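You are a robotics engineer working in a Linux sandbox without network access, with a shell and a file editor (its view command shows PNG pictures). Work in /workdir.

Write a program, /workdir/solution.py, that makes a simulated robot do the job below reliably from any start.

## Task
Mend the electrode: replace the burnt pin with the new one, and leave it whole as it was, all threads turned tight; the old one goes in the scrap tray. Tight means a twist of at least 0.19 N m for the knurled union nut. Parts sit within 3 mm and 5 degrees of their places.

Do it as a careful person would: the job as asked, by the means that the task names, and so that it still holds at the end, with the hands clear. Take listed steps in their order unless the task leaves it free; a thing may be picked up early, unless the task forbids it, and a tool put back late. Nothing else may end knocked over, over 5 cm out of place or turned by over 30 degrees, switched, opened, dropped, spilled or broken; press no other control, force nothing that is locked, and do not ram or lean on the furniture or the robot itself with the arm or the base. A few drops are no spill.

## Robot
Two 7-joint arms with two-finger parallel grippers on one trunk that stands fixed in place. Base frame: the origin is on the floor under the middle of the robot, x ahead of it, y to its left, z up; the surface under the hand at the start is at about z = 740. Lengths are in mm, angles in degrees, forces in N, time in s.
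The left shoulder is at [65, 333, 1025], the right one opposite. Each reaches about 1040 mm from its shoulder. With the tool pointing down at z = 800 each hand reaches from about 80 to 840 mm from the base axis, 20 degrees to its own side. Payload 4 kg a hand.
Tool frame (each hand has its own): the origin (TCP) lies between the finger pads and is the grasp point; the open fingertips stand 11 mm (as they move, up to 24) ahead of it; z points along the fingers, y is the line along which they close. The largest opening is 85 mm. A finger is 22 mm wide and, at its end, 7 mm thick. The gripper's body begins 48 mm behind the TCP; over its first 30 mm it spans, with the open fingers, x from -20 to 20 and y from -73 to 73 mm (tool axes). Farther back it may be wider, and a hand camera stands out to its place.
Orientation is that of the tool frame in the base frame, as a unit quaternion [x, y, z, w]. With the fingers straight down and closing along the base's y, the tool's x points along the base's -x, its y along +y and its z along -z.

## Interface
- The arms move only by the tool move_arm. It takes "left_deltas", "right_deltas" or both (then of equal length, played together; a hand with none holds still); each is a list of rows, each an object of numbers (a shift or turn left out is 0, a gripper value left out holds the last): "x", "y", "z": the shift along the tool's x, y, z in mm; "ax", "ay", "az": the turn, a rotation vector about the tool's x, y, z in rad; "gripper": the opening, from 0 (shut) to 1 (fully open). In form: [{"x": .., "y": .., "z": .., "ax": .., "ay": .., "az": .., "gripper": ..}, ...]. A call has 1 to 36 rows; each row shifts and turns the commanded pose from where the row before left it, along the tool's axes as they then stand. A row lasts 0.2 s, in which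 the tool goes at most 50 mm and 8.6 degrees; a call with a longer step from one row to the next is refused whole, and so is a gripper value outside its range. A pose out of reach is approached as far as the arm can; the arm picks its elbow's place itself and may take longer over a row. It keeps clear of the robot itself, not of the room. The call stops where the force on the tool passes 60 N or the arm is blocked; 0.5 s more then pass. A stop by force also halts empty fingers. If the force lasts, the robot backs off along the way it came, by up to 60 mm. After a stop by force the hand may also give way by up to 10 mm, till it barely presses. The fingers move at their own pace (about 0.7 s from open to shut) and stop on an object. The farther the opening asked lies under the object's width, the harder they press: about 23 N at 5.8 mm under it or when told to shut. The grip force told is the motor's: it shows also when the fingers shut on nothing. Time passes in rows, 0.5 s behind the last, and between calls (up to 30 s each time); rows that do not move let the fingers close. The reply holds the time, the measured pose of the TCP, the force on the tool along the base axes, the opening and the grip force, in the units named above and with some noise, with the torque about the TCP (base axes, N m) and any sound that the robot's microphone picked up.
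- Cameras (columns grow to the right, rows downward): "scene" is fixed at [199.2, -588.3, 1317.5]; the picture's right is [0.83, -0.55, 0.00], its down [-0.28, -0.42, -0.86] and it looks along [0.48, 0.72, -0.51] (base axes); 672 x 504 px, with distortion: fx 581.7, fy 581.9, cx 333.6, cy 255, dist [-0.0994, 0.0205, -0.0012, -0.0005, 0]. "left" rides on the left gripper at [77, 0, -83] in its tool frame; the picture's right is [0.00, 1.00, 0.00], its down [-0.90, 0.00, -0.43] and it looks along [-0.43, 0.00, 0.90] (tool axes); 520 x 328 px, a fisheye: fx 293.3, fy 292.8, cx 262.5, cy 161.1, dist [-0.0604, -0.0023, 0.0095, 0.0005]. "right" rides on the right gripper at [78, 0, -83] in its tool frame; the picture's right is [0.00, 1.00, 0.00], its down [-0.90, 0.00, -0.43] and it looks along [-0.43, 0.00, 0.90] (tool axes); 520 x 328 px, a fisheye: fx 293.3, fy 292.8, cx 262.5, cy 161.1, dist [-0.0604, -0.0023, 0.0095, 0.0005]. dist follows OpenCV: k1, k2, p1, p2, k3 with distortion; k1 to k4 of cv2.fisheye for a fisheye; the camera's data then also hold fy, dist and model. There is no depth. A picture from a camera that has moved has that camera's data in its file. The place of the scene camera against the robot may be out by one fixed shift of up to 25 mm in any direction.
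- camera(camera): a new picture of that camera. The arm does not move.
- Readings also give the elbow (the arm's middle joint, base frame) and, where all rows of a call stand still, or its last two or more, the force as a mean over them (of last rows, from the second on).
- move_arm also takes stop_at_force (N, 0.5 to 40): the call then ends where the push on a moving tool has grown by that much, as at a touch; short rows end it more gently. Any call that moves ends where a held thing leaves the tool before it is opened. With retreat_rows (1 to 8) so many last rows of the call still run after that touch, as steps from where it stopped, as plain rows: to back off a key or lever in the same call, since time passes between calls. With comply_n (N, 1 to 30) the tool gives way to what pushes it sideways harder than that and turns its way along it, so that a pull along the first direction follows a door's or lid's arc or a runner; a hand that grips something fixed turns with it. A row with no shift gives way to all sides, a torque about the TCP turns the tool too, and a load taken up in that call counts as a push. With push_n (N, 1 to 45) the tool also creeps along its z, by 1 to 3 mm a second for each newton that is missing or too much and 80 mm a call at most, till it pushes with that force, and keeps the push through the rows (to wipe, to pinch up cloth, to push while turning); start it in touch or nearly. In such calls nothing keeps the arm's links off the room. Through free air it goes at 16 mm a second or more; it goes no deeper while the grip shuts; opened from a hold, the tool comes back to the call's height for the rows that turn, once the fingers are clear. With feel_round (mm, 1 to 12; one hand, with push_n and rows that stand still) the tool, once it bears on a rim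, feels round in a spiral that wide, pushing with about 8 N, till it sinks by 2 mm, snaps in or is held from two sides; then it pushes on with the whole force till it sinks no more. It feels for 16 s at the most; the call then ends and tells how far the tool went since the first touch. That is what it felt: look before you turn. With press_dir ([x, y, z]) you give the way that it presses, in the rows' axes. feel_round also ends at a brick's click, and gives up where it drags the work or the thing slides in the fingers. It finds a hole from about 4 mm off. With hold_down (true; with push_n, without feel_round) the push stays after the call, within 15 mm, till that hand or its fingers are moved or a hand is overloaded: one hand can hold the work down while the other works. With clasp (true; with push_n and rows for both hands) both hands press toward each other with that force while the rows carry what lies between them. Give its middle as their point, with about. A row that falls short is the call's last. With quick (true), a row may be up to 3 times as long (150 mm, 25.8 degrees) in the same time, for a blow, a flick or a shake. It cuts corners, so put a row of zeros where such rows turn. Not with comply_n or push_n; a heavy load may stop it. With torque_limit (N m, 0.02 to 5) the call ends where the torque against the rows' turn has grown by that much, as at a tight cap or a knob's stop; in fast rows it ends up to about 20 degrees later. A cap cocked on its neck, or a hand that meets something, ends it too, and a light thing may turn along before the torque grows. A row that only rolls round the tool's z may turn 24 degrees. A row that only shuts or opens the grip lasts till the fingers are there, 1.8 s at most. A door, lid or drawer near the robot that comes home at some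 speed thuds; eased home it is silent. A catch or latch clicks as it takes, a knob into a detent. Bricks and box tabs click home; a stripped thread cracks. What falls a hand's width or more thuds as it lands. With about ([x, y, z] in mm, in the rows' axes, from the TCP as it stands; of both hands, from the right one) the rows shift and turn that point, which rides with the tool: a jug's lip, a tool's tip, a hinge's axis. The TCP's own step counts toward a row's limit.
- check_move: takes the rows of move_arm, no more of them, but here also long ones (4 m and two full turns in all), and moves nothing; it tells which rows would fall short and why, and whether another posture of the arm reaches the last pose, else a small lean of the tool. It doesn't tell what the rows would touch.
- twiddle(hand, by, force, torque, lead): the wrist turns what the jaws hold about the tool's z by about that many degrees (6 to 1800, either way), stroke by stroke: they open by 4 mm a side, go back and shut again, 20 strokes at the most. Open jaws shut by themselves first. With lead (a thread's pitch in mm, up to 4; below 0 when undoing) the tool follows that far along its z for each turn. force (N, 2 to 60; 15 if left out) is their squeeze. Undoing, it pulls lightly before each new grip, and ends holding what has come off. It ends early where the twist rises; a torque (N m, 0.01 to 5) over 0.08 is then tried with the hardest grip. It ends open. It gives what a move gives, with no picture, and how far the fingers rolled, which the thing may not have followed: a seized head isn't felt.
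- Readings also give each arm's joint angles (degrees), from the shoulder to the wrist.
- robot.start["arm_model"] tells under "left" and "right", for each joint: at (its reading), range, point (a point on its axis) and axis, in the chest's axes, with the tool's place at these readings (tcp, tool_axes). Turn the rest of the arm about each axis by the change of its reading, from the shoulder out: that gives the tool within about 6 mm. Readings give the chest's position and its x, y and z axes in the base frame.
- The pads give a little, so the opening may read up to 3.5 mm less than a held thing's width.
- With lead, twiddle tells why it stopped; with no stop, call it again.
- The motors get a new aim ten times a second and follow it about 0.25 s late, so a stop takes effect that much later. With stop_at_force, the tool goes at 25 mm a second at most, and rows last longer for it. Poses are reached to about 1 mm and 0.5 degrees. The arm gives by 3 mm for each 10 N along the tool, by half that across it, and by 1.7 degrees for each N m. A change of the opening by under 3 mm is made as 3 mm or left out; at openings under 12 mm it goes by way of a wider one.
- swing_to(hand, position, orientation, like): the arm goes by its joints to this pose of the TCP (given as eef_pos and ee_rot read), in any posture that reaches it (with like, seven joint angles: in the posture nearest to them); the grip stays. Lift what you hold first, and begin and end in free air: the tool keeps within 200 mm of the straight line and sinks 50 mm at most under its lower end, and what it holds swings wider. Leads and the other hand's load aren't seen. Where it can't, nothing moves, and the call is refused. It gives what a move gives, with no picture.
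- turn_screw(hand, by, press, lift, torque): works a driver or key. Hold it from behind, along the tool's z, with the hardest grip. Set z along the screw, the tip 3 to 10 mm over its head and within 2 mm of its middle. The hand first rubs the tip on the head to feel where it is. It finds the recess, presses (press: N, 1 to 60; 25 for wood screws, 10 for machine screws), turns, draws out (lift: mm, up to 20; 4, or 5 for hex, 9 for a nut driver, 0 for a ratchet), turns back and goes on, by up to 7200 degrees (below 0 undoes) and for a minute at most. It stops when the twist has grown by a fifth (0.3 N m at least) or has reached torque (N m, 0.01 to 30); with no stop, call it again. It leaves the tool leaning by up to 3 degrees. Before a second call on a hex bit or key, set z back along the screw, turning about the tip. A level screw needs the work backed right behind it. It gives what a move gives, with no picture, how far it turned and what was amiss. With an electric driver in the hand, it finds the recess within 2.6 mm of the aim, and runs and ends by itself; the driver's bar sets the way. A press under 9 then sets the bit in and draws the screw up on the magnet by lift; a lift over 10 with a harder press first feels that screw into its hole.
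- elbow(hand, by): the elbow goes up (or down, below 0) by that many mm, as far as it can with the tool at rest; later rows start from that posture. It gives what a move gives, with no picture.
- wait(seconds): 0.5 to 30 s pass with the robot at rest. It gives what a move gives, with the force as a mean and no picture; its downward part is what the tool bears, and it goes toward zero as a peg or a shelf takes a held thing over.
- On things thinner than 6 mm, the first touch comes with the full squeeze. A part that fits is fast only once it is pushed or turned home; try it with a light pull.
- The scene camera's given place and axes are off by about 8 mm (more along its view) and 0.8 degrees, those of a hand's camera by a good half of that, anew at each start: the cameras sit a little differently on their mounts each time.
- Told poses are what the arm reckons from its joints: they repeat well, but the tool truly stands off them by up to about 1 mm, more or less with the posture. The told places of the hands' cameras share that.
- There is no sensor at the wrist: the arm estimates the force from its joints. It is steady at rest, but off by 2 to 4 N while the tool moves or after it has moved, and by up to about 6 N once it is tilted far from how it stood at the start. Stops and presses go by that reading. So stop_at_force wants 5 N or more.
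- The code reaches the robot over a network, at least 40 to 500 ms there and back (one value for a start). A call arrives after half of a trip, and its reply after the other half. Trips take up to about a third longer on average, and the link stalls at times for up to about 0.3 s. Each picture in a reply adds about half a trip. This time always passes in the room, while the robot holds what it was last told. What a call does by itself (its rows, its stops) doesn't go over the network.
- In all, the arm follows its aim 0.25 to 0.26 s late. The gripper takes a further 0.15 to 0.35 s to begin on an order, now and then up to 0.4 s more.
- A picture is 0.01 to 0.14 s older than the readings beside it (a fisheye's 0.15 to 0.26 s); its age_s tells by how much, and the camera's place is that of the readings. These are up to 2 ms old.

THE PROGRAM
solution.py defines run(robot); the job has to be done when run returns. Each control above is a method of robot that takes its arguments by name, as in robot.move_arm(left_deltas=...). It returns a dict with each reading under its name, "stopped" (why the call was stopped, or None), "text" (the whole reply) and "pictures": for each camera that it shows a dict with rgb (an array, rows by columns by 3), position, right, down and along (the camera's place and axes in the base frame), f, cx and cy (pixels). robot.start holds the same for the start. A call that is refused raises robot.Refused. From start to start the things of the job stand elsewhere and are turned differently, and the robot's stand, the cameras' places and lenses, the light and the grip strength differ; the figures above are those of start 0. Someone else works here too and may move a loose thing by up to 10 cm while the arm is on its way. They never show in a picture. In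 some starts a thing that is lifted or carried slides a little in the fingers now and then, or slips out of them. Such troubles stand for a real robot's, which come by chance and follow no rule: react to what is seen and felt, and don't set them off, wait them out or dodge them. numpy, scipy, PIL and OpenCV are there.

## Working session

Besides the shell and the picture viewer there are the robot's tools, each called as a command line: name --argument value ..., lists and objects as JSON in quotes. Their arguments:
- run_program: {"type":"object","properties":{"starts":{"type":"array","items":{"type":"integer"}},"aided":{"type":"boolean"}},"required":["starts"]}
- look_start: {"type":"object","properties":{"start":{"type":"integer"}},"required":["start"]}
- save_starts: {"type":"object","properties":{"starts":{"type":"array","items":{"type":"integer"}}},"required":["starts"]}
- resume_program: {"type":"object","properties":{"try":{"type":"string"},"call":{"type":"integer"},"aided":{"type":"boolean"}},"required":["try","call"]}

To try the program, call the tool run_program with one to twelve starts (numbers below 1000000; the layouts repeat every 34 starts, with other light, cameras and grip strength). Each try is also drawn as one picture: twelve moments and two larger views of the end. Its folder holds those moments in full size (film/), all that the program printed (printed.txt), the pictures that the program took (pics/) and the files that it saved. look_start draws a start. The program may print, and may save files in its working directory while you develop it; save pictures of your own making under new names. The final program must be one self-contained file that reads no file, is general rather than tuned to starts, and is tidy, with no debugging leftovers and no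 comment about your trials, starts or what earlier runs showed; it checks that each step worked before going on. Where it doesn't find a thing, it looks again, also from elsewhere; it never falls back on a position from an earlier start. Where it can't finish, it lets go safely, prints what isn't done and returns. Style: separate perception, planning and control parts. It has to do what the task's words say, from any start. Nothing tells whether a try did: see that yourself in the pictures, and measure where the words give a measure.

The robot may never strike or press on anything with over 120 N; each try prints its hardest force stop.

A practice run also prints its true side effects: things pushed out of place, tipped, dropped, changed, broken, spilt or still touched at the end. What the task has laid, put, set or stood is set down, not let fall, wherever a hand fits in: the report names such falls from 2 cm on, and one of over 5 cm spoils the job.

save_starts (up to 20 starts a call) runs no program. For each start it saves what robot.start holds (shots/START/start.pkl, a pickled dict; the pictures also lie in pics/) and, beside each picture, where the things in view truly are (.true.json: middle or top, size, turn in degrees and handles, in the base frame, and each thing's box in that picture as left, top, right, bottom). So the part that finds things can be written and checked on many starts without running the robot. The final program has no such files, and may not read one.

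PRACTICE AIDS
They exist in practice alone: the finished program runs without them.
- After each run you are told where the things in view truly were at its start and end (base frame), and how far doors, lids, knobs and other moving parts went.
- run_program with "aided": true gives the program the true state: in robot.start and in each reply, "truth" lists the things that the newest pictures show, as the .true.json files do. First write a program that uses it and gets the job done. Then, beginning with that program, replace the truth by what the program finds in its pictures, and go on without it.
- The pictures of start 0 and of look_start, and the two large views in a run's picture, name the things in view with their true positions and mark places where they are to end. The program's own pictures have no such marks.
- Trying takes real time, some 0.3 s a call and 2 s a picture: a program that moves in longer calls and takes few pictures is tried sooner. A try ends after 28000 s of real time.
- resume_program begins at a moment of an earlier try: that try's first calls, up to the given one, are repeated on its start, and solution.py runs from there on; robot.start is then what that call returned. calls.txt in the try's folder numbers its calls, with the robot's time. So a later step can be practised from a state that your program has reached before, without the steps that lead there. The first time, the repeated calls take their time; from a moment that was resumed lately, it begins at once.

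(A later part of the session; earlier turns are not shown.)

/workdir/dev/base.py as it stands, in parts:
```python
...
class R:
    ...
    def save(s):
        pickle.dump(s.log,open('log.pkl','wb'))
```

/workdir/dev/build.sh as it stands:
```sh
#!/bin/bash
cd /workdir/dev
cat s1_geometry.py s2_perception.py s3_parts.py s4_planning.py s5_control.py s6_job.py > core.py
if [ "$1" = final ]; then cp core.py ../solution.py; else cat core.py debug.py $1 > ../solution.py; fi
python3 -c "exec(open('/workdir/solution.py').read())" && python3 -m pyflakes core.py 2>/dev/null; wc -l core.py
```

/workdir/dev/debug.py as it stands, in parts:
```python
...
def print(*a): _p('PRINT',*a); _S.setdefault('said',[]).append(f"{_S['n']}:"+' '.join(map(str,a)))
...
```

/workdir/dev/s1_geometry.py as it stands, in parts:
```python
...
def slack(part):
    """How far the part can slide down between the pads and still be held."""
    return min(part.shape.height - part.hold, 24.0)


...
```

run_program --starts '[70,71,72,73,74,75,76,77,78,79,80,81]'

```text
start 70: the program ran to its end; ended at 591 s after 310 calls; force stops 0; side effects: none; picture: runs/030_start70/film.png
truly, at the start (base frame, mm): new pin middle [536.0, 236.0, 780.0], turned 106.0 degrees; copper head middle [690.0, 50.0, 848.0], turned -90.0 degrees; knurled union nut middle [690.0, 50.0, 831.0], turned -90.0 degrees; burnt pin middle [690.0, 50.0, 848.0], turned -90.0 degrees; tray top [612.0, -216.0, 744.0], turned -61.0 degrees; blue pad middle [577.0, 222.0, 744.0], turned -80.0 degrees
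truly, at the end (base frame, mm): new pin middle [690.0, 50.0, 848.0], turned 74.0 degrees; copper head middle [690.0, 50.0, 848.0], turned -68.0 degrees; knurled union nut middle [690.0, 50.0, 831.0], turned -150.0 degrees; burnt pin middle [612.0, -218.0, 776.0], turned -94.0 degrees; tray top [612.0, -216.0, 744.0], turned -61.0 degrees; blue pad middle [577.0, 222.0, 744.0], turned -80.0 degrees; scrap tray middle [612.0, -216.0, 755.0], turned -61.0 degrees
The union nut bore a twist of 0.49 N m.

start 71: the program ran to its end; ended at 641 s after 316 calls; force stops 0; side effects: none; picture: runs/030_start71/film.png
truly, at the start (base frame, mm): new pin middle [550.0, 465.0, 772.0], turned 15.0 degrees; copper head middle [690.0, 50.0, 848.0], turned -90.0 degrees; knurled union nut middle [690.0, 50.0, 831.0], turned -90.0 degrees; burnt pin middle [690.0, 50.0, 848.0], turned -90.0 degrees; tray top [726.0, -288.0, 744.0], turned -118.0 degrees; blue pad middle [670.0, 350.0, 744.0], turned -86.0 degrees
truly, at the end (base frame, mm): copper head middle [690.0, 50.0, 848.0], turned -129.0 degrees; knurled union nut middle [690.0, 50.0, 831.0], turned 156.0 degrees; burnt pin middle [729.0, -290.0, 776.0], turned -97.0 degrees; tray top [726.0, -288.0, 744.0], turned -118.0 degrees; blue pad middle [670.0, 350.0, 744.0], turned -86.0 degrees
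The union nut bore a twist of 0.38 N m.

start 72: the program ran to its end; ended at 660 s after 317 calls; force stops 0; side effects: none; picture: runs/030_start72/film.png
truly, at the start (base frame, mm): new pin middle [642.0, 310.0, 772.0], turned 16.0 degrees; copper head middle [640.0, -100.0, 848.0], turned -90.0 degrees; knurled union nut middle [640.0, -100.0, 831.0], turned -90.0 degrees; burnt pin middle [640.0, -100.0, 848.0], turned -90.0 degrees; tray top [585.0, -300.0, 744.0], turned -64.0 degrees; blue pad middle [620.0, 200.0, 744.0], turned -86.0 degrees; scrap tray middle [585.0, -300.0, 755.0], turned -64.0 degrees
truly, at the end (base frame, mm): new pin middle [640.0, -100.0, 848.0], turned -19.0 degrees; insulating sleeve middle [640.0, -100.0, 849.0], turned -110.0 degrees; copper head middle [640.0, -100.0, 848.0], turned -70.0 degrees; knurled union nut middle [640.0, -100.0, 831.0], turned 152.0 degrees; burnt pin middle [587.0, -301.0, 776.0], turned -88.0 degrees; tray top [585.0, -300.0, 744.0], turned -64.0 degrees; scrap tray middle [585.0, -300.0, 755.0], turned -64.0 degrees
The union nut bore a twist of 0.39 N m.

start 73: the program ran to its end; ended at 635 s after 318 calls; force stops 0; side effects: none; picture: runs/030_start73/film.png
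truly, at the start (base frame, mm): new pin middle [701.0, 321.0, 772.0], turned 25.0 degrees; copper head middle [640.0, 100.0, 848.0], turned -90.0 degrees; knurled union nut middle [640.0, 100.0, 831.0], turned -90.0 degrees; burnt pin middle [640.0, 100.0, 848.0], turned -90.0 degrees; tray top [566.0, -229.0, 744.0], turned -68.0 degrees; scrap tray middle [566.0, -229.0, 755.0], turned -68.0 degrees
truly, at the end (base frame, mm): new pin middle [640.0, 100.0, 848.0], turned -14.0 degrees; copper head middle [640.0, 100.0, 848.0], turned -62.0 degrees; knurled union nut middle [640.0, 100.0, 831.0], turned -126.0 degrees; burnt pin middle [567.0, -232.0, 776.0], turned -97.0 degrees; tray top [566.0, -229.0, 744.0], turned -68.0 degrees; blue pad middle [620.0, 400.0, 744.0], turned -86.0 degrees; scrap tray middle [566.0, -229.0, 755.0], turned -68.0 degrees
Trying again, because the copper head is no longer where it was.
The union nut bore a twist of 0.86 N m.

start 74: the program ran to its end; ended at 737 s after 401 calls; force stops 0; side effects: none; picture: runs/030_start74/film.png
truly, at the start (base frame, mm): new pin middle [545.0, 176.0, 772.0], turned -79.0 degrees; copper head middle [640.0, 0.0, 848.0], turned -90.0 degrees; knurled union nut middle [640.0, 0.0, 831.0], turned -90.0 degrees; burnt pin middle [640.0, 0.0, 848.0], turned -90.0 degrees; tray top [610.0, -227.0, 744.0], turned -112.0 degrees; scrap tray middle [610.0, -227.0, 755.0], turned -112.0 degrees; blue pad middle [620.0, 300.0, 744.0], turned -86.0 degrees
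truly, at the end (base frame, mm): new pin middle [640.0, 0.0, 848.0], turned -97.0 degrees; copper head middle [640.0, 0.0, 848.0], turned 55.0 degrees; knurled union nut middle [640.0, 0.0, 831.0], turned 142.0 degrees; burnt pin middle [612.0, -226.0, 776.0], turned -117.0 degrees; tray top [610.0, -227.0, 744.0], turned -112.0 degrees; blue pad middle [620.0, 300.0, 744.0], turned -86.0 degrees; scrap tray middle [610.0, -227.0, 755.0], turned -112.0 degrees
Trying again, because the copper head slipped out of the fingers.
The union nut bore a twist of 0.47 N m.

start 75: the program ran to its end; ended at 795 s after 412 calls; force stops 0; side effects: none; picture: runs/030_start75/film.png
truly, at the start (base frame, mm): new pin middle [652.0, 212.0, 772.0], turned 35.0 degrees; copper head middle [640.0, 50.0, 848.0], turned -90.0 degrees; knurled union nut middle [640.0, 50.0, 831.0], turned -90.0 degrees; burnt pin middle [640.0, 50.0, 848.0], turned -90.0 degrees; tray top [585.0, -264.0, 744.0], turned -100.0 degrees; scrap tray middle [585.0, -264.0, 755.0], turned -100.0 degrees
truly, at the end (base frame, mm): new pin middle [640.0, 50.0, 848.0], turned 1.0 degrees; copper head middle [640.0, 50.0, 848.0], turned -94.0 degrees; knurled union nut middle [640.0, 50.0, 831.0], turned -131.0 degrees; burnt pin middle [589.0, -265.0, 776.0], turned -51.0 degrees; tray top [586.0, -264.0, 744.0], turned -100.0 degrees; blue pad middle [620.0, 350.0, 744.0], turned -86.0 degrees; scrap tray middle [586.0, -264.0, 755.0], turned -100.0 degrees
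Trying again, because there is no place to set the burnt pin down.
Trying again, because the union nut slipped out of the fingers.
The union nut bore a twist of 0.40 N m.

start 76: the program ran to its end; ended at 710 s after 347 calls; force stops 0; side effects: none; picture: runs/030_start76/film.png
truly, at the start (base frame, mm): new pin middle [485.0, 218.0, 752.0], turned 111.0 degrees; copper head middle [640.0, 100.0, 848.0], turned -90.0 degrees; knurled union nut middle [640.0, 100.0, 831.0], turned -90.0 degrees; burnt pin middle [640.0, 100.0, 848.0], turned -90.0 degrees; tray top [602.0, -187.0, 744.0], turned -114.0 degrees; blue pad middle [555.0, 284.0, 744.0], turned -69.0 degrees
truly, at the end (base frame, mm): new pin middle [640.0, 100.0, 848.0], turned -95.0 degrees; copper head middle [640.0, 100.0, 848.0], turned -92.0 degrees; knurled union nut middle [640.0, 100.0, 831.0], turned -167.0 degrees; burnt pin middle [605.0, -188.0, 776.0], turned -94.0 degrees; tray top [602.0, -187.0, 744.0], turned -114.0 degrees; blue pad middle [555.0, 284.0, 744.0], turned -69.0 degrees
The union nut bore a twist of 0.50 N m.

start 77: the program ran to its end; ended at 612 s after 328 calls; force stops 0; side effects: none; picture: runs/030_start77/film.png
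truly, at the start (base frame, mm): new pin middle [735.0, 180.0, 772.0], turned -52.0 degrees; copper head middle [640.0, 50.0, 848.0], turned -90.0 degrees; knurled union nut middle [640.0, 50.0, 831.0], turned -90.0 degrees; burnt pin middle [640.0, 50.0, 848.0], turned -90.0 degrees; tray top [578.0, -176.0, 744.0], turned -82.0 degrees
truly, at the end (base frame, mm): new pin middle [640.0, 50.0, 848.0], turned -67.0 degrees; copper head middle [640.0, 50.0, 848.0], turned -89.0 degrees; knurled union nut middle [640.0, 50.0, 831.0], turned -171.0 degrees; burnt pin middle [581.0, -178.0, 776.0], turned -86.0 degrees; tray top [578.0, -176.0, 744.0], turned -82.0 degrees; blue pad middle [620.0, 350.0, 744.0], turned -86.0 degrees
The union nut bore a twist of 0.69 N m.

start 78: the program ran to its end; ended at 671 s after 345 calls; force stops 0; side effects: none; picture: runs/030_start78/film.png
truly, at the start (base frame, mm): new pin middle [523.0, 155.0, 772.0], turned -165.0 degrees; copper head middle [640.0, 100.0, 848.0], turned -90.0 degrees; knurled union nut middle [640.0, 100.0, 831.0], turned -90.0 degrees; burnt pin middle [640.0, 100.0, 848.0], turned -90.0 degrees; tray top [544.0, -112.0, 744.0], turned -79.0 degrees; scrap tray middle [544.0, -112.0, 755.0], turned -79.0 degrees
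truly, at the end (base frame, mm): new pin middle [640.0, 100.0, 848.0], turned -166.0 degrees; copper head middle [640.0, 100.0, 848.0], turned -93.0 degrees; knurled union nut middle [640.0, 100.0, 831.0], turned -88.0 degrees; burnt pin middle [548.0, -114.0, 776.0], turned -109.0 degrees; tray top [544.0, -112.0, 744.0], turned -79.0 degrees; blue pad middle [620.0, 400.0, 744.0], turned -86.0 degrees
Trying again, because the copper head is no longer where it was.
The union nut bore a twist of 0.41 N m.

start 79: the program ran to its end; ended at 615 s after 325 calls; force stops 0; side effects: none; picture: runs/030_start79/film.png
truly, at the start (base frame, mm): new pin middle [563.0, 252.0, 772.0], turned -130.0 degrees; copper head middle [690.0, 50.0, 848.0], turned -90.0 degrees; knurled union nut middle [690.0, 50.0, 831.0], turned -90.0 degrees; burnt pin middle [690.0, 50.0, 848.0], turned -90.0 degrees; tray top [771.0, -257.0, 744.0], turned -98.0 degrees
truly, at the end (base frame, mm): new pin middle [690.0, 50.0, 848.0], turned -145.0 degrees; copper head middle [690.0, 50.0, 848.0], turned -90.0 degrees; knurled union nut middle [690.0, 50.0, 831.0], turned -138.0 degrees; burnt pin middle [774.0, -260.0, 776.0], turned -96.0 degrees; tray top [771.0, -257.0, 744.0], turned -98.0 degrees; blue pad middle [670.0, 350.0, 744.0], turned -86.0 degrees
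The union nut bore a twist of 0.46 N m.

start 80: the program ran to its end; ended at 607 s after 324 calls; force stops 0; side effects: none; picture: runs/030_start80/film.png
truly, at the start (base frame, mm): new pin middle [610.0, 168.0, 772.0], turned 111.0 degrees; copper head middle [690.0, -50.0, 848.0], turned -90.0 degrees; knurled union nut middle [690.0, -50.0, 831.0], turned -90.0 degrees; burnt pin middle [690.0, -50.0, 848.0], turned -90.0 degrees; tray top [628.0, -394.0, 744.0], turned -104.0 degrees
truly, at the end (base frame, mm): new pin middle [690.0, -50.0, 848.0], turned 93.0 degrees; copper head middle [690.0, -49.0, 848.0], turned -70.0 degrees; knurled union nut middle [690.0, -50.0, 831.0], turned 169.0 degrees; burnt pin middle [631.0, -394.0, 776.0], turned -101.0 degrees; tray top [628.0, -394.0, 744.0], turned -104.0 degrees; scrap tray middle [628.0, -394.0, 755.0], turned -104.0 degrees
The union nut bore a twist of 0.52 N m.

start 81: the program ran to its end; ended at 590 s after 307 calls; force stops 0; side effects: none; picture: runs/030_start81/film.png
truly, at the start (base frame, mm): new pin middle [636.0, 199.0, 772.0], turned 174.0 degrees; copper head middle [690.0, 50.0, 848.0], turned -90.0 degrees; knurled union nut middle [690.0, 50.0, 831.0], turned -90.0 degrees; burnt pin middle [690.0, 50.0, 848.0], turned -90.0 degrees; tray top [634.0, -190.0, 744.0], turned -86.0 degrees; scrap tray middle [634.0, -190.0, 755.0], turned -86.0 degrees
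truly, at the end (base frame, mm): new pin middle [690.0, 50.0, 848.0], turned 162.0 degrees; copper head middle [690.0, 51.0, 848.0], turned -90.0 degrees; knurled union nut middle [690.0, 50.0, 831.0], turned 177.0 degrees; burnt pin middle [637.0, -193.0, 776.0], turned -88.0 degrees; tray top [634.0, -190.0, 744.0], turned -86.0 degrees; blue pad middle [670.0, 350.0, 744.0], turned -86.0 degrees
The union nut bore a twist of 0.39 N m.
```

```bash
cd /workdir; python3 - <<'E'
from PIL import Image, ImageDraw
import glob,os
fs=[f for f in sorted(glob.glob('/workdir/runs/030_start75/pics/*.png')) if 160<=int(os.path.basename(f)[:3])<=300]
print([os.path.basename(f)[:3] for f in fs])
f71=sorted(glob.glob('/workdir/runs/030_start71/pics/*.png'))[-4:]
part=fs[:20]+f71
W=Image.new('RGB',(390*4,246*6))
for i,f in enumerate(part):
    im=Image.open(f).resize((390,246)); ImageDraw.Draw(im).text((3,3),f.split('/')[-3][-2:]+' '+os.path.basename(f),fill='yellow')
    W.paste(im,((i%4)*390,(i//4)*246))
W.save('/tmp/m0.png')
E
sed -n 140,235p runs/030_start75/calls.txt | awk '{printf "%s:%s:%s ",$1,$2,substr($4,1,3)}'
```

```text
['160', '167', '170', '173', '176', '191', '198', '204', '211', '217', '224', '230', '245', '248', '251', '259', '266', '277', '280', '283', '286', '290', '294']
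140:286.4:che 141:289.5:mov 142:289.6:cam 143:290.2:che 144:293.2:mov 145:293.4:cam 146:294.1:che 147:298.9:mov 148:301.8:swi 149:303.4:mov 150:303.9:che 151:308.4:mov 152:309.5:mov 153:313.7:mov 154:315.2:mov 155:318.0:mov 156:318.4:che 157:321.9:mov 158:322.1:cam 159:325.6:mov 160:326.8:mov 161:329.1:mov 162:329.5:che 163:332.1:mov 164:332.3:cam 165:336.8:mov 166:338.1:mov 167:340.9:mov 168:341.2:che 169:342.6:mov 170:342.8:cam 171:347.4:mov 172:348.6:mov 173:351.4:mov 174:351.7:che 175:353.8:mov 176:353.9:cam 177:358.4:mov 178:359.7:mov 179:362.5:mov 180:362.8:che 181:364.7:mov 182:364.8:cam 183:369.3:mov 184:370.5:mov 185:373.4:mov 186:373.7:che 187:375.3:mov 188:375.5:cam 189:380.0:mov 190:381.2:mov 191:384.1:mov 192:384.3:che 193:385.6:mov 194:385.8:cam 195:390.1:mov 196:391.4:mov 197:394.2:mov 198:398.6:mov 199:399.8:mov 200:401.6:mov 201:407.1:mov 202:407.4:che 203:410.4:mov 204:411.4:swi 205:411.7:che 206:416.7:mov 207:416.9:cam 208:417.4:che 209:419.4:mov 210:419.6:cam 211:420.6:che 212:424.7:mov 213:424.9:cam 214:425.5:che 215:431.4:mov 216:433.1:swi 217:434.1:mov 218:434.4:che 219:437.6:mov 220:437.8:cam 221:439.0:mov 222:443.2:mov 223:444.7:mov 224:447.6:mov 225:447.9:che 226:450.4:mov 227:450.6:cam 228:455.6:mov 229:456.7:mov 230:458.6:mov 231:459.8:mov 232:460.1:che 233:462.9:mov 234:464.0:swi 235:464.2:che 
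```

View /tmp/m0.png

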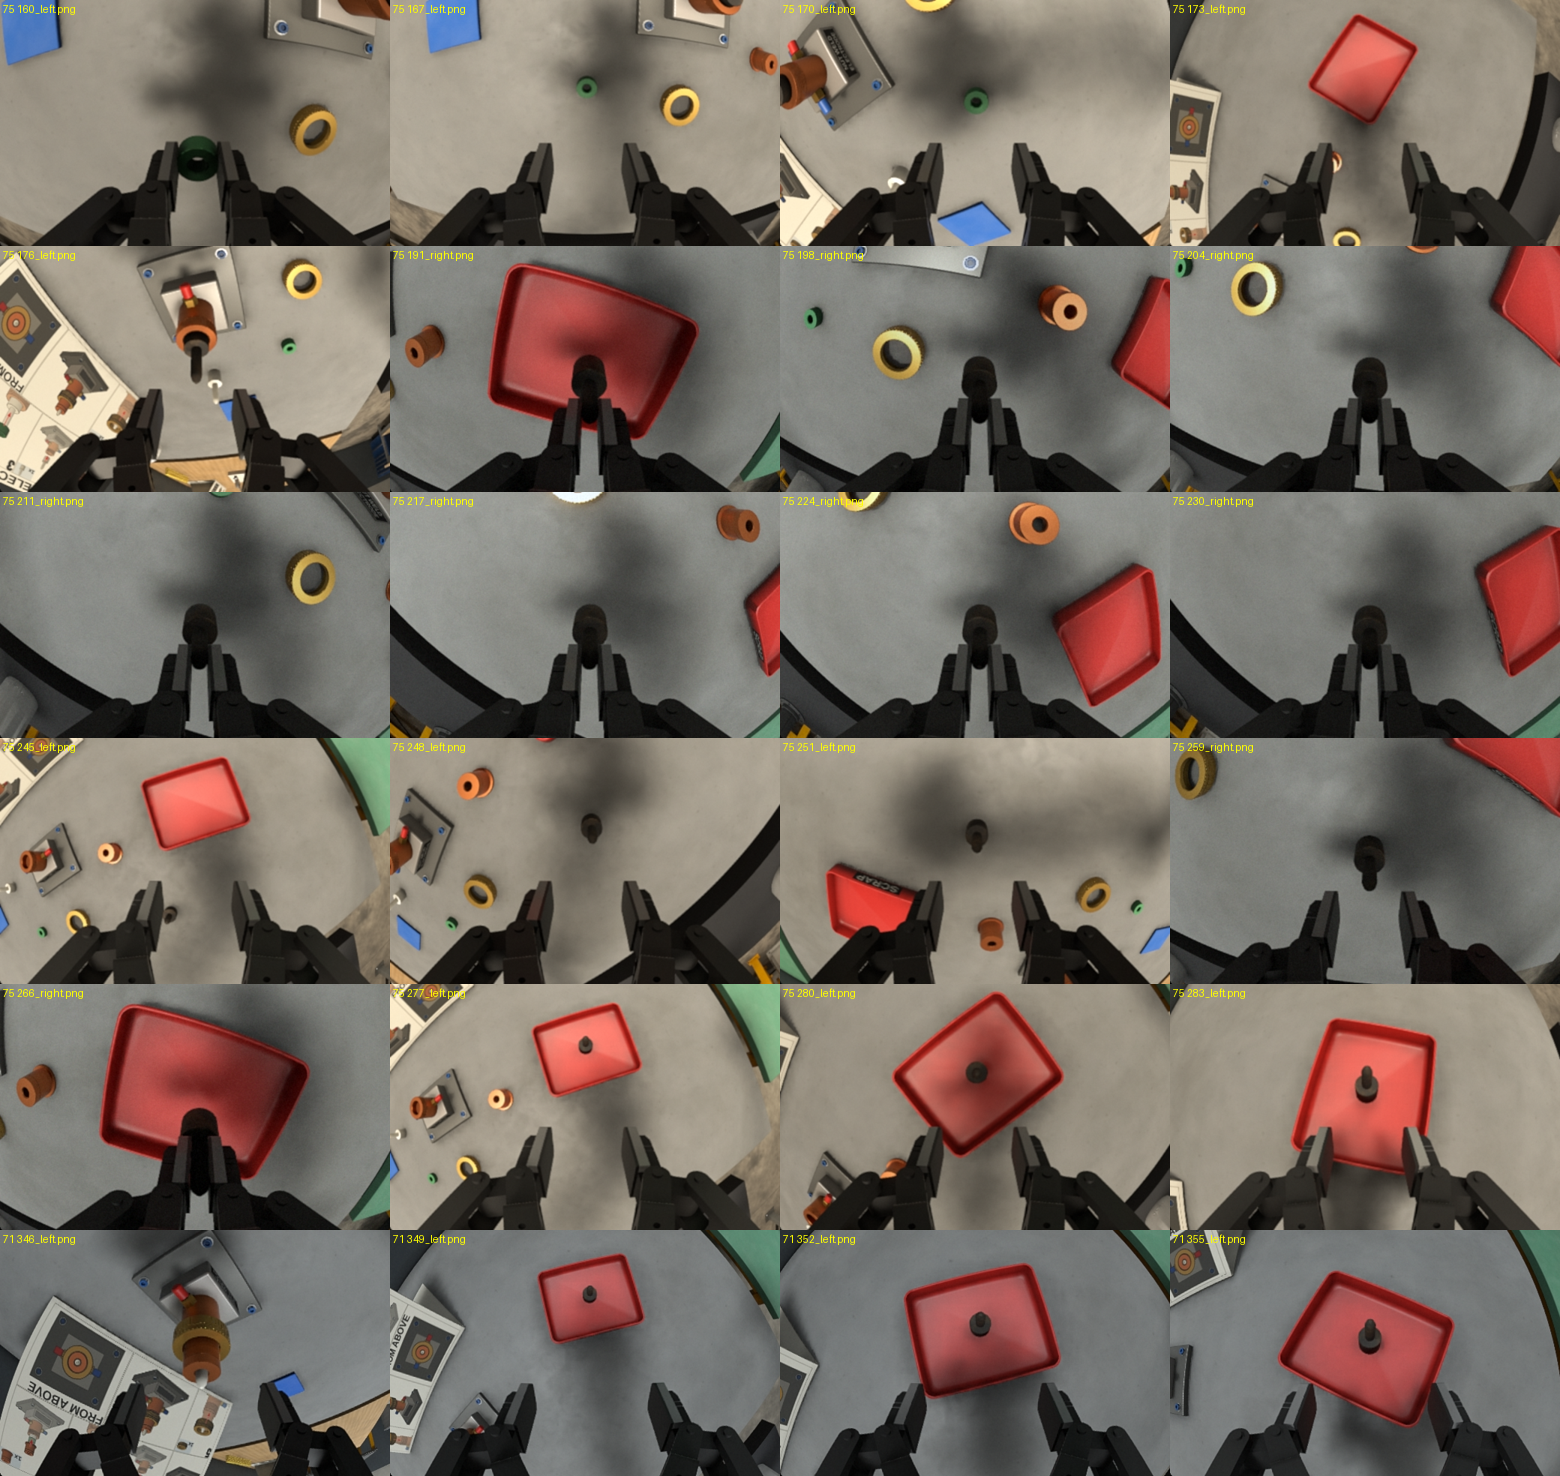

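```bash
cd /workdir/dev && python3 - <<'E'
def sub(f,old,new,n=1):
    s=open(f).read(); assert s.count(old)==n,(f,old); open(f,'w').write(s.replace(old,new))
sub('s1_geometry.py','    return min(part.shape.height - part.hold, 24.0)\n','    return part.shape.height - part.hold\n')
E
./build.sh final; cp ../solution.py final_v4.py; grep -n "slack" ../solution.py
```

```text
1803 core.py
251:def slack(part):
767:    return -best_rise(picture, part, held.out_of(picture.pose), -np.arange(0, slack(part) + 2), [])
967:    points = np.vstack([points, points - slack(part) * UP @ pose.frame])
1134:    lift = around + slack(part) + 6 - body.heights[0]
1613:        hanging = [body.moved(-drop * UP) for drop in np.linspace(0, slack(part), 3)]
1617:        if arm.pose.height - option.low.height < slack(part):
1739:                                          tray.top + slack(part) + 6))
1754:                                          world.top(part) + slack(part) + 6))
```

run_program --starts '[82,83,84,85,86,87,88,89,90,91,92,93]'

```text
start 82: the program ran to its end; ended at 640 s after 320 calls; force stops 0; side effects: none; picture: runs/031_start82/film.png
truly, at the start (base frame, mm): new pin middle [533.0, 311.0, 772.0], turned -144.0 degrees; copper head middle [640.0, -100.0, 848.0], turned -90.0 degrees; knurled union nut middle [640.0, -100.0, 831.0], turned -90.0 degrees; burnt pin middle [640.0, -100.0, 848.0], turned -90.0 degrees; tray top [495.0, -321.0, 744.0], turned -63.0 degrees; scrap tray middle [495.0, -321.0, 755.0], turned -63.0 degrees; blue pad middle [620.0, 200.0, 744.0], turned -86.0 degrees
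truly, at the end (base frame, mm): new pin middle [640.0, -100.0, 848.0], turned 161.0 degrees; copper head middle [641.0, -100.0, 848.0], turned -69.0 degrees; knurled union nut middle [640.0, -100.0, 831.0], turned -156.0 degrees; burnt pin middle [497.0, -319.0, 776.0], turned -90.0 degrees; tray top [495.0, -321.0, 744.0], turned -63.0 degrees; scrap tray middle [495.0, -321.0, 755.0], turned -63.0 degrees
The union nut bore a twist of 0.60 N m.

start 83: the program ran to its end; ended at 618 s after 338 calls; force stops 0; side effects: none; picture: runs/031_start83/film.png
truly, at the start (base frame, mm): new pin middle [503.0, 161.0, 780.0], turned -10.0 degrees; copper head middle [640.0, -100.0, 848.0], turned -90.0 degrees; knurled union nut middle [640.0, -100.0, 831.0], turned -90.0 degrees; burnt pin middle [640.0, -100.0, 848.0], turned -90.0 degrees; tray top [623.0, -429.0, 744.0], turned -100.0 degrees; blue pad middle [497.0, 116.0, 744.0], turned -68.0 degrees
truly, at the end (base frame, mm): new pin middle [640.0, -100.0, 848.0], turned -17.0 degrees; copper head middle [640.0, -100.0, 848.0], turned -28.0 degrees; knurled union nut middle [640.0, -100.0, 831.0], turned -154.0 degrees; burnt pin middle [627.0, -427.0, 776.0], turned -122.0 degrees; tray top [623.0, -429.0, 744.0], turned -100.0 degrees; scrap tray middle [623.0, -429.0, 755.0], turned -100.0 degrees
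Trying again, because the sleeve is no longer where it was.
The union nut bore a twist of 0.51 N m.

start 84: the program ran to its end; ended at 721 s after 349 calls; force stops 0; side effects: none; picture: runs/031_start84/film.png
truly, at the start (base frame, mm): new pin middle [585.0, 65.0, 772.0], turned -66.0 degrees; copper head middle [690.0, 150.0, 848.0], turned -90.0 degrees; knurled union nut middle [690.0, 150.0, 831.0], turned -90.0 degrees; burnt pin middle [690.0, 150.0, 848.0], turned -90.0 degrees; tray top [688.0, -161.0, 744.0], turned -71.0 degrees
truly, at the end (base frame, mm): copper head middle [690.0, 150.0, 848.0], turned -70.0 degrees; knurled union nut middle [690.0, 150.0, 831.0], turned -134.0 degrees; burnt pin middle [691.0, -162.0, 776.0], turned -91.0 degrees; tray top [688.0, -161.0, 744.0], turned -71.0 degrees; blue pad middle [670.0, 450.0, 744.0], turned -86.0 degrees
Trying again, because the union nut slipped out of the fingers.
The union nut bore a twist of 0.44 N m.

start 85: the program ran to its end; ended at 740 s after 333 calls; force stops 0; side effects: none; picture: runs/031_start85/film.png
truly, at the start (base frame, mm): new pin middle [786.0, 484.0, 772.0], turned 117.0 degrees; copper head middle [690.0, 100.0, 848.0], turned -90.0 degrees; knurled union nut middle [690.0, 100.0, 831.0], turned -90.0 degrees; tray top [576.0, -176.0, 744.0], turned -55.0 degrees; scrap tray middle [576.0, -176.0, 755.0], turned -55.0 degrees; blue pad middle [670.0, 400.0, 744.0], turned -86.0 degrees
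truly, at the end (base frame, mm): new pin middle [690.0, 100.0, 848.0], turned 85.0 degrees; copper head middle [690.0, 100.0, 848.0], turned -69.0 degrees; knurled union nut middle [690.0, 100.0, 831.0], turned -111.0 degrees; burnt pin middle [579.0, -177.0, 776.0], turned -114.0 degrees; tray top [576.0, -176.0, 744.0], turned -55.0 degrees; blue pad middle [670.0, 400.0, 744.0], turned -86.0 degrees
Trying again, because the sleeve is no longer where it was.
The union nut bore a twist of 0.40 N m.

start 86: the program ran to its end; ended at 599 s after 309 calls; force stops 0; side effects: none; picture: runs/031_start86/film.png
truly, at the start (base frame, mm): new pin middle [739.0, 288.0, 772.0], turned 66.0 degrees; copper head middle [640.0, 100.0, 848.0], turned -90.0 degrees; knurled union nut middle [640.0, 100.0, 831.0], turned -90.0 degrees; burnt pin middle [640.0, 100.0, 848.0], turned -90.0 degrees; tray top [521.0, -250.0, 744.0], turned -99.0 degrees; scrap tray middle [521.0, -250.0, 755.0], turned -99.0 degrees
truly, at the end (base frame, mm): new pin middle [640.0, 100.0, 848.0], turned 33.0 degrees; copper head middle [640.0, 100.0, 848.0], turned -89.0 degrees; knurled union nut middle [640.0, 100.0, 831.0], turned -169.0 degrees; burnt pin middle [524.0, -252.0, 776.0], turned -91.0 degrees; tray top [521.0, -250.0, 744.0], turned -99.0 degrees; blue pad middle [620.0, 400.0, 744.0], turned -86.0 degrees; scrap tray middle [521.0, -250.0, 755.0], turned -99.0 degrees
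The union nut bore a twist of 0.66 N m.

start 87: the program ran to its end; ended at 608 s after 315 calls; force stops 0; side effects: none; picture: runs/031_start87/film.png
truly, at the start (base frame, mm): new pin middle [467.0, 105.0, 772.0], turned -139.0 degrees; copper head middle [640.0, 50.0, 848.0], turned -90.0 degrees; knurled union nut middle [640.0, 50.0, 831.0], turned -90.0 degrees; burnt pin middle [640.0, 50.0, 848.0], turned -90.0 degrees; tray top [498.0, -165.0, 744.0], turned -108.0 degrees; scrap tray middle [498.0, -165.0, 755.0], turned -108.0 degrees
truly, at the end (base frame, mm): new pin middle [640.0, 50.0, 848.0], turned -156.0 degrees; copper head middle [640.0, 50.0, 848.0], turned -51.0 degrees; knurled union nut middle [640.0, 50.0, 831.0], turned -151.0 degrees; burnt pin middle [503.0, -168.0, 776.0], turned -95.0 degrees; tray top [498.0, -165.0, 744.0], turned -108.0 degrees; blue pad middle [620.0, 350.0, 744.0], turned -86.0 degrees; scrap tray middle [498.0, -165.0, 755.0], turned -108.0 degrees
The union nut bore a twist of 0.56 N m.

start 88: the program ran to its end; ended at 620 s after 326 calls; force stops 0; side effects: none; picture: runs/031_start88/film.png
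truly, at the start (base frame, mm): new pin middle [741.0, 176.0, 772.0], turned -45.0 degrees; copper head middle [690.0, 50.0, 848.0], turned -90.0 degrees; knurled union nut middle [690.0, 50.0, 831.0], turned -90.0 degrees; burnt pin middle [690.0, 50.0, 848.0], turned -90.0 degrees; tray top [627.0, -203.0, 744.0], turned -65.0 degrees
truly, at the end (base frame, mm): new pin middle [690.0, 50.0, 848.0], turned -55.0 degrees; copper head middle [690.0, 50.0, 848.0], turned -107.0 degrees; knurled union nut middle [690.0, 50.0, 831.0], turned -126.0 degrees; burnt pin middle [629.0, -208.0, 776.0], turned -90.0 degrees; tray top [627.0, -203.0, 744.0], turned -65.0 degrees; blue pad middle [670.0, 350.0, 744.0], turned -86.0 degrees
The union nut bore a twist of 0.39 N m.

start 89: the program ran to its end; ended at 697 s after 331 calls; force stops 0; side effects: none; picture: runs/031_start89/film.png
truly, at the start (base frame, mm): new pin middle [657.0, 271.0, 772.0], turned 165.0 degrees; copper head middle [640.0, 100.0, 848.0], turned -90.0 degrees; knurled union nut middle [640.0, 100.0, 831.0], turned -90.0 degrees; burnt pin middle [640.0, 100.0, 848.0], turned -90.0 degrees; tray top [750.0, -246.0, 744.0], turned -88.0 degrees
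truly, at the end (base frame, mm): new pin middle [640.0, 100.0, 848.0], turned 149.0 degrees; copper head middle [640.0, 101.0, 848.0], turned -70.0 degrees; knurled union nut middle [640.0, 100.0, 831.0], turned -167.0 degrees; burnt pin middle [752.0, -249.0, 776.0], turned -99.0 degrees; tray top [750.0, -246.0, 744.0], turned -88.0 degrees; blue pad middle [620.0, 400.0, 744.0], turned -86.0 degrees
Trying again, because the copper head is no longer where it was.
The union nut bore a twist of 0.53 N m.

start 90: the program ran to its end; ended at 633 s after 344 calls; force stops 0; side effects: none; picture: runs/031_start90/film.png
truly, at the start (base frame, mm): new pin middle [545.0, 7.0, 772.0], turned -40.0 degrees; copper head middle [640.0, -100.0, 848.0], turned -90.0 degrees; knurled union nut middle [640.0, -100.0, 831.0], turned -90.0 degrees; burnt pin middle [640.0, -100.0, 848.0], turned -90.0 degrees; tray top [523.0, -288.0, 744.0], turned -69.0 degrees; blue pad middle [620.0, 200.0, 744.0], turned -86.0 degrees; scrap tray middle [523.0, -288.0, 755.0], turned -69.0 degrees
truly, at the end (base frame, mm): new pin middle [640.0, -100.0, 848.0], turned -33.0 degrees; copper head middle [640.0, -100.0, 848.0], turned -72.0 degrees; knurled union nut middle [640.0, -100.0, 831.0], turned 160.0 degrees; burnt pin middle [526.0, -284.0, 776.0], turned -79.0 degrees; tray top [523.0, -288.0, 744.0], turned -69.0 degrees; scrap tray middle [523.0, -288.0, 755.0], turned -69.0 degrees
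Trying again, because the union nut slipped out of the fingers.
The union nut bore a twist of 0.61 N m.

start 91: the program ran to its end; ended at 632 s after 328 calls; force stops 0; side effects: none; picture: runs/031_start91/film.png
truly, at the start (base frame, mm): new pin middle [514.0, 185.0, 772.0], turned 125.0 degrees; copper head middle [640.0, -50.0, 848.0], turned -90.0 degrees; knurled union nut middle [640.0, -50.0, 831.0], turned -90.0 degrees; burnt pin middle [640.0, -50.0, 848.0], turned -90.0 degrees; tray top [584.0, -386.0, 744.0], turned -63.0 degrees; scrap tray middle [584.0, -386.0, 755.0], turned -63.0 degrees; blue pad middle [620.0, 250.0, 744.0], turned -86.0 degrees
truly, at the end (base frame, mm): new pin middle [640.0, -50.0, 848.0], turned 102.0 degrees; copper head middle [640.0, -50.0, 848.0], turned -60.0 degrees; knurled union nut middle [640.0, -50.0, 831.0], turned 169.0 degrees; burnt pin middle [586.0, -385.0, 776.0], turned -82.0 degrees; tray top [584.0, -386.0, 744.0], turned -63.0 degrees; scrap tray middle [584.0, -386.0, 755.0], turned -63.0 degrees; blue pad middle [620.0, 250.0, 744.0], turned -86.0 degrees
The union nut bore a twist of 0.44 N m.

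start 92: the program ran to its end; ended at 645 s after 315 calls; force stops 0; side effects: none; picture: runs/031_start92/film.png
truly, at the start (base frame, mm): new pin middle [666.0, 112.0, 772.0], turned 97.0 degrees; copper head middle [640.0, 0.0, 848.0], turned -90.0 degrees; knurled union nut middle [640.0, 0.0, 831.0], turned -90.0 degrees; burnt pin middle [640.0, 0.0, 848.0], turned -90.0 degrees; tray top [616.0, -182.0, 744.0], turned -98.0 degrees; scrap tray middle [616.0, -182.0, 755.0], turned -98.0 degrees
truly, at the end (base frame, mm): new pin middle [640.0, 0.0, 848.0], turned 47.0 degrees; insulating sleeve middle [640.0, 0.0, 849.0], turned -151.0 degrees; copper head middle [640.0, 0.0, 848.0], turned -71.0 degrees; knurled union nut middle [640.0, 0.0, 831.0], turned 144.0 degrees; burnt pin middle [619.0, -181.0, 776.0], turned -105.0 degrees; tray top [616.0, -182.0, 744.0], turned -98.0 degrees; blue pad middle [620.0, 300.0, 744.0], turned -86.0 degrees
The union nut bore a twist of 0.59 N m.

start 93: the program ran to its end; ended at 644 s after 330 calls; force stops 0; side effects: none; picture: runs/031_start93/film.png
truly, at the start (base frame, mm): new pin middle [653.0, 138.0, 772.0], turned 157.0 degrees; copper head middle [640.0, 0.0, 848.0], turned -90.0 degrees; knurled union nut middle [640.0, 0.0, 831.0], turned -90.0 degrees; burnt pin middle [640.0, 0.0, 848.0], turned -90.0 degrees; tray top [689.0, -268.0, 744.0], turned -126.0 degrees; scrap tray middle [689.0, -268.0, 755.0], turned -126.0 degrees; blue pad middle [620.0, 300.0, 744.0], turned -86.0 degrees
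truly, at the end (base frame, mm): new pin middle [640.0, 0.0, 848.0], turned 145.0 degrees; insulating sleeve middle [640.0, 0.0, 849.0], turned -115.0 degrees; copper head middle [640.0, 0.0, 848.0], turned -75.0 degrees; knurled union nut middle [640.0, 0.0, 831.0], turned 164.0 degrees; burnt pin middle [694.0, -267.0, 776.0], turned -114.0 degrees; tray top [689.0, -268.0, 744.0], turned -126.0 degrees; blue pad middle [620.0, 300.0, 744.0], turned -86.0 degrees; scrap tray middle [689.0, -268.0, 755.0], turned -126.0 degrees
Trying again, because the copper head slipped out of the fingers.
The union nut bore a twist of 0.47 N m.
```

run_program --starts '[94,95,96,97,98,99,100,101,102,103,104]'

```text
start 94: the program ran to its end; ended at 654 s after 351 calls; force stops 0; side effects: none; picture: runs/032_start94/film.png
truly, at the start (base frame, mm): new pin middle [816.0, 253.0, 772.0], turned 174.0 degrees; copper head middle [640.0, 100.0, 848.0], turned -90.0 degrees; knurled union nut middle [640.0, 100.0, 831.0], turned -90.0 degrees; burnt pin middle [640.0, 100.0, 848.0], turned -90.0 degrees; tray top [642.0, -189.0, 744.0], turned -72.0 degrees; scrap tray middle [642.0, -189.0, 755.0], turned -72.0 degrees
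truly, at the end (base frame, mm): copper head middle [640.0, 100.0, 848.0], turned -63.0 degrees; knurled union nut middle [640.0, 100.0, 831.0], turned -110.0 degrees; burnt pin middle [644.0, -190.0, 776.0], turned -93.0 degrees; tray top [642.0, -189.0, 744.0], turned -72.0 degrees; blue pad middle [620.0, 400.0, 744.0], turned -86.0 degrees
Trying again, because the copper head is no longer where it was.
The union nut bore a twist of 0.43 N m.

start 95: the program ran to its end; ended at 744 s after 379 calls; force stops 0; side effects: none; picture: runs/032_start95/film.png
truly, at the start (base frame, mm): new pin middle [604.0, 208.0, 772.0], turned -19.0 degrees; copper head middle [640.0, 0.0, 848.0], turned -90.0 degrees; knurled union nut middle [640.0, 0.0, 831.0], turned -90.0 degrees; burnt pin middle [640.0, 0.0, 848.0], turned -90.0 degrees; tray top [550.0, -220.0, 744.0], turned -78.0 degrees; blue pad middle [620.0, 300.0, 744.0], turned -86.0 degrees; scrap tray middle [550.0, -220.0, 755.0], turned -78.0 degrees
truly, at the end (base frame, mm): new pin middle [640.0, 0.0, 848.0], turned -59.0 degrees; copper head middle [640.0, 0.0, 848.0], turned -102.0 degrees; knurled union nut middle [640.0, 0.0, 831.0], turned -125.0 degrees; burnt pin middle [553.0, -222.0, 776.0], turned -89.0 degrees; tray top [550.0, -220.0, 744.0], turned -78.0 degrees; blue pad middle [620.0, 300.0, 744.0], turned -86.0 degrees; scrap tray middle [550.0, -220.0, 755.0], turned -78.0 degrees
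Trying again, because the copper head slipped out of the fingers.
The union nut bore a twist of 0.57 N m.

start 96: the program ran to its end; ended at 608 s after 310 calls; force stops 0; side effects: none; picture: runs/032_start96/film.png
truly, at the start (base frame, mm): new pin middle [698.0, 199.0, 772.0], turned 126.0 degrees; copper head middle [690.0, 50.0, 848.0], turned -90.0 degrees; knurled union nut middle [690.0, 50.0, 831.0], turned -90.0 degrees; burnt pin middle [690.0, 50.0, 848.0], turned -90.0 degrees; tray top [609.0, -213.0, 744.0], turned -56.0 degrees; scrap tray middle [609.0, -213.0, 755.0], turned -56.0 degrees
truly, at the end (base frame, mm): new pin middle [690.0, 50.0, 848.0], turned 127.0 degrees; copper head middle [690.0, 50.0, 848.0], turned -88.0 degrees; knurled union nut middle [690.0, 50.0, 831.0], turned 160.0 degrees; burnt pin middle [612.0, -214.0, 776.0], turned -108.0 degrees; tray top [609.0, -213.0, 744.0], turned -56.0 degrees; blue pad middle [670.0, 350.0, 744.0], turned -86.0 degrees; scrap tray middle [609.0, -213.0, 755.0], turned -56.0 degrees
The union nut bore a twist of 0.43 N m.

start 97: the program ran to its end; ended at 712 s after 308 calls; force stops 0; side effects: none; picture: runs/032_start97/film.png
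truly, at the start (base frame, mm): new pin middle [705.0, 3.0, 772.0], turned -165.0 degrees; copper head middle [640.0, 100.0, 848.0], turned -90.0 degrees; knurled union nut middle [640.0, 100.0, 831.0], turned -90.0 degrees; burnt pin middle [640.0, 100.0, 848.0], turned -90.0 degrees; tray top [555.0, -144.0, 744.0], turned -74.0 degrees; scrap tray middle [555.0, -144.0, 755.0], turned -74.0 degrees
truly, at the end (base frame, mm): new pin middle [640.0, 100.0, 848.0], turned -180.0 degrees; copper head middle [640.0, 100.0, 848.0], turned -68.0 degrees; knurled union nut middle [640.0, 100.0, 831.0], turned -109.0 degrees; burnt pin middle [559.0, -146.0, 776.0], turned -110.0 degrees; tray top [555.0, -144.0, 744.0], turned -74.0 degrees; blue pad middle [620.0, 400.0, 744.0], turned -86.0 degrees
The union nut bore a twist of 0.52 N m.

start 98: the program ran to its end; ended at 610 s after 311 calls; force stops 0; side effects: none; picture: runs/032_start98/film.png
truly, at the start (base frame, mm): new pin middle [693.0, 166.0, 772.0], turned 176.0 degrees; copper head middle [640.0, 0.0, 848.0], turned -90.0 degrees; knurled union nut middle [640.0, 0.0, 831.0], turned -90.0 degrees; burnt pin middle [640.0, 0.0, 848.0], turned -90.0 degrees; tray top [649.0, -232.0, 744.0], turned -101.0 degrees; blue pad middle [620.0, 300.0, 744.0], turned -86.0 degrees; scrap tray middle [649.0, -232.0, 755.0], turned -101.0 degrees
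truly, at the end (base frame, mm): new pin middle [640.0, 0.0, 848.0], turned 162.0 degrees; copper head middle [640.0, 0.0, 848.0], turned -95.0 degrees; knurled union nut middle [640.0, 0.0, 831.0], turned -105.0 degrees; burnt pin middle [652.0, -236.0, 776.0], turned -91.0 degrees; tray top [649.0, -232.0, 744.0], turned -101.0 degrees; blue pad middle [620.0, 300.0, 744.0], turned -86.0 degrees; scrap tray middle [649.0, -232.0, 755.0], turned -101.0 degrees
The union nut bore a twist of 0.71 N m.

start 99: the program ran to its end; ended at 621 s after 317 calls; force stops 0; side effects: none; picture: runs/032_start99/film.png
truly, at the start (base frame, mm): new pin middle [589.0, 351.0, 772.0], turned 143.0 degrees; copper head middle [690.0, 50.0, 848.0], turned -90.0 degrees; knurled union nut middle [690.0, 50.0, 831.0], turned -90.0 degrees; burnt pin middle [690.0, 50.0, 848.0], turned -90.0 degrees; tray top [556.0, -191.0, 744.0], turned -104.0 degrees; scrap tray middle [556.0, -191.0, 755.0], turned -104.0 degrees
truly, at the end (base frame, mm): new pin middle [690.0, 50.0, 848.0], turned 117.0 degrees; copper head middle [690.0, 50.0, 848.0], turned -110.0 degrees; knurled union nut middle [690.0, 50.0, 831.0], turned -149.0 degrees; burnt pin middle [558.0, -194.0, 776.0], turned -92.0 degrees; tray top [556.0, -191.0, 744.0], turned -104.0 degrees; blue pad middle [670.0, 350.0, 744.0], turned -86.0 degrees; scrap tray middle [556.0, -191.0, 755.0], turned -104.0 degrees
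The union nut bore a twist of 0.91 N m.

start 100: the program ran to its end; ended at 614 s after 310 calls; force stops 0; side effects: none; picture: runs/032_start100/film.png
truly, at the start (base frame, mm): new pin middle [479.0, 275.0, 772.0], turned 160.0 degrees; copper head middle [640.0, 50.0, 848.0], turned -90.0 degrees; knurled union nut middle [640.0, 50.0, 831.0], turned -90.0 degrees; burnt pin middle [640.0, 50.0, 848.0], turned -90.0 degrees; tray top [595.0, -214.0, 744.0], turned -96.0 degrees; scrap tray middle [595.0, -214.0, 755.0], turned -96.0 degrees
truly, at the end (base frame, mm): new pin middle [640.0, 50.0, 848.0], turned 120.0 degrees; copper head middle [640.0, 50.0, 848.0], turned -111.0 degrees; knurled union nut middle [640.0, 50.0, 831.0], turned -132.0 degrees; burnt pin middle [597.0, -215.0, 776.0], turned -92.0 degrees; tray top [595.0, -214.0, 744.0], turned -96.0 degrees; blue pad middle [620.0, 350.0, 744.0], turned -86.0 degrees; scrap tray middle [595.0, -214.0, 755.0], turned -96.0 degrees
The union nut bore a twist of 0.47 N m.

start 101: the program ran to its end; ended at 583 s after 311 calls; force stops 0; side effects: none; picture: runs/032_start101/film.png
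truly, at the start (base frame, mm): new pin middle [706.0, 22.0, 772.0], turned -76.0 degrees; copper head middle [640.0, -100.0, 848.0], turned -90.0 degrees; knurled union nut middle [640.0, -100.0, 831.0], turned -90.0 degrees; burnt pin middle [640.0, -100.0, 848.0], turned -90.0 degrees; tray top [658.0, -409.0, 744.0], turned -76.0 degrees; scrap tray middle [658.0, -409.0, 755.0], turned -76.0 degrees; blue pad middle [620.0, 200.0, 744.0], turned -86.0 degrees
truly, at the end (base frame, mm): new pin middle [640.0, -99.0, 848.0], turned -82.0 degrees; copper head middle [640.0, -99.0, 848.0], turned -54.0 degrees; knurled union nut middle [640.0, -100.0, 831.0], turned -174.0 degrees; burnt pin middle [661.0, -408.0, 776.0], turned -117.0 degrees; tray top [658.0, -409.0, 744.0], turned -76.0 degrees; scrap tray middle [658.0, -409.0, 755.0], turned -76.0 degrees
The union nut bore a twist of 0.38 N m.

start 102: the program ran to its end; ended at 617 s after 328 calls; force stops 0; side effects: none; picture: runs/032_start102/film.png
truly, at the start (base frame, mm): new pin middle [616.0, 214.0, 772.0], turned -110.0 degrees; copper head middle [640.0, 100.0, 848.0], turned -90.0 degrees; knurled union nut middle [640.0, 100.0, 831.0], turned -90.0 degrees; burnt pin middle [640.0, 100.0, 848.0], turned -90.0 degrees; tray top [651.0, -235.0, 744.0], turned -89.0 degrees; scrap tray middle [651.0, -235.0, 755.0], turned -89.0 degrees; blue pad middle [620.0, 400.0, 744.0], turned -86.0 degrees
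truly, at the end (base frame, mm): new pin middle [640.0, 100.0, 848.0], turned -120.0 degrees; copper head middle [640.0, 100.0, 848.0], turned -90.0 degrees; knurled union nut middle [640.0, 100.0, 831.0], turned -147.0 degrees; burnt pin middle [656.0, -235.0, 776.0], turned -97.0 degrees; tray top [651.0, -235.0, 744.0], turned -89.0 degrees; blue pad middle [620.0, 400.0, 744.0], turned -86.0 degrees; scrap tray middle [651.0, -235.0, 755.0], turned -89.0 degrees
Trying again, because the sleeve is no longer where it was.
The union nut bore a twist of 0.85 N m.

start 103: the program ran to its end; ended at 663 s after 312 calls; force stops 0; side effects: none; picture: runs/032_start103/film.png
truly, at the start (base frame, mm): new pin middle [556.0, 134.0, 772.0], turned 6.0 degrees; copper head middle [640.0, 0.0, 848.0], turned -90.0 degrees; knurled union nut middle [640.0, 0.0, 831.0], turned -90.0 degrees; burnt pin middle [640.0, 0.0, 848.0], turned -90.0 degrees; tray top [521.0, -290.0, 744.0], turned -85.0 degrees; blue pad middle [620.0, 300.0, 744.0], turned -86.0 degrees; scrap tray middle [521.0, -290.0, 755.0], turned -85.0 degrees
truly, at the end (base frame, mm): new pin middle [640.0, 0.0, 848.0], turned 14.0 degrees; copper head middle [640.0, 0.0, 848.0], turned -70.0 degrees; knurled union nut middle [640.0, 0.0, 831.0], turned 165.0 degrees; burnt pin middle [524.0, -288.0, 776.0], turned -114.0 degrees; tray top [521.0, -290.0, 744.0], turned -85.0 degrees; scrap tray middle [521.0, -290.0, 755.0], turned -85.0 degrees; blue pad middle [620.0, 300.0, 744.0], turned -86.0 degrees
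The union nut bore a twist of 0.40 N m.

start 104: the program ran to its end; ended at 667 s after 365 calls; force stops 0; side effects: none; picture: runs/032_start104/film.png
truly, at the start (base frame, mm): new pin middle [536.0, 236.0, 780.0], turned 106.0 degrees; copper head middle [690.0, 50.0, 848.0], turned -90.0 degrees; knurled union nut middle [690.0, 50.0, 831.0], turned -90.0 degrees; burnt pin middle [690.0, 50.0, 848.0], turned -90.0 degrees; tray top [612.0, -216.0, 744.0], turned -61.0 degrees; blue pad middle [577.0, 222.0, 744.0], turned -80.0 degrees; scrap tray middle [612.0, -216.0, 755.0], turned -61.0 degrees
truly, at the end (base frame, mm): new pin middle [690.0, 50.0, 848.0], turned 73.0 degrees; copper head middle [690.0, 50.0, 848.0], turned -109.0 degrees; knurled union nut middle [690.0, 50.0, 831.0], turned -125.0 degrees; burnt pin middle [615.0, -216.0, 776.0], turned -126.0 degrees; tray top [612.0, -216.0, 744.0], turned -61.0 degrees; blue pad middle [577.0, 222.0, 744.0], turned -80.0 degrees; scrap tray middle [612.0, -216.0, 755.0], turned -61.0 degrees
Trying again, because the union nut slipped out of the fingers.
Trying again, because the union nut is no longer where it was.
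The union nut bore a twist of 0.41 N m.
```

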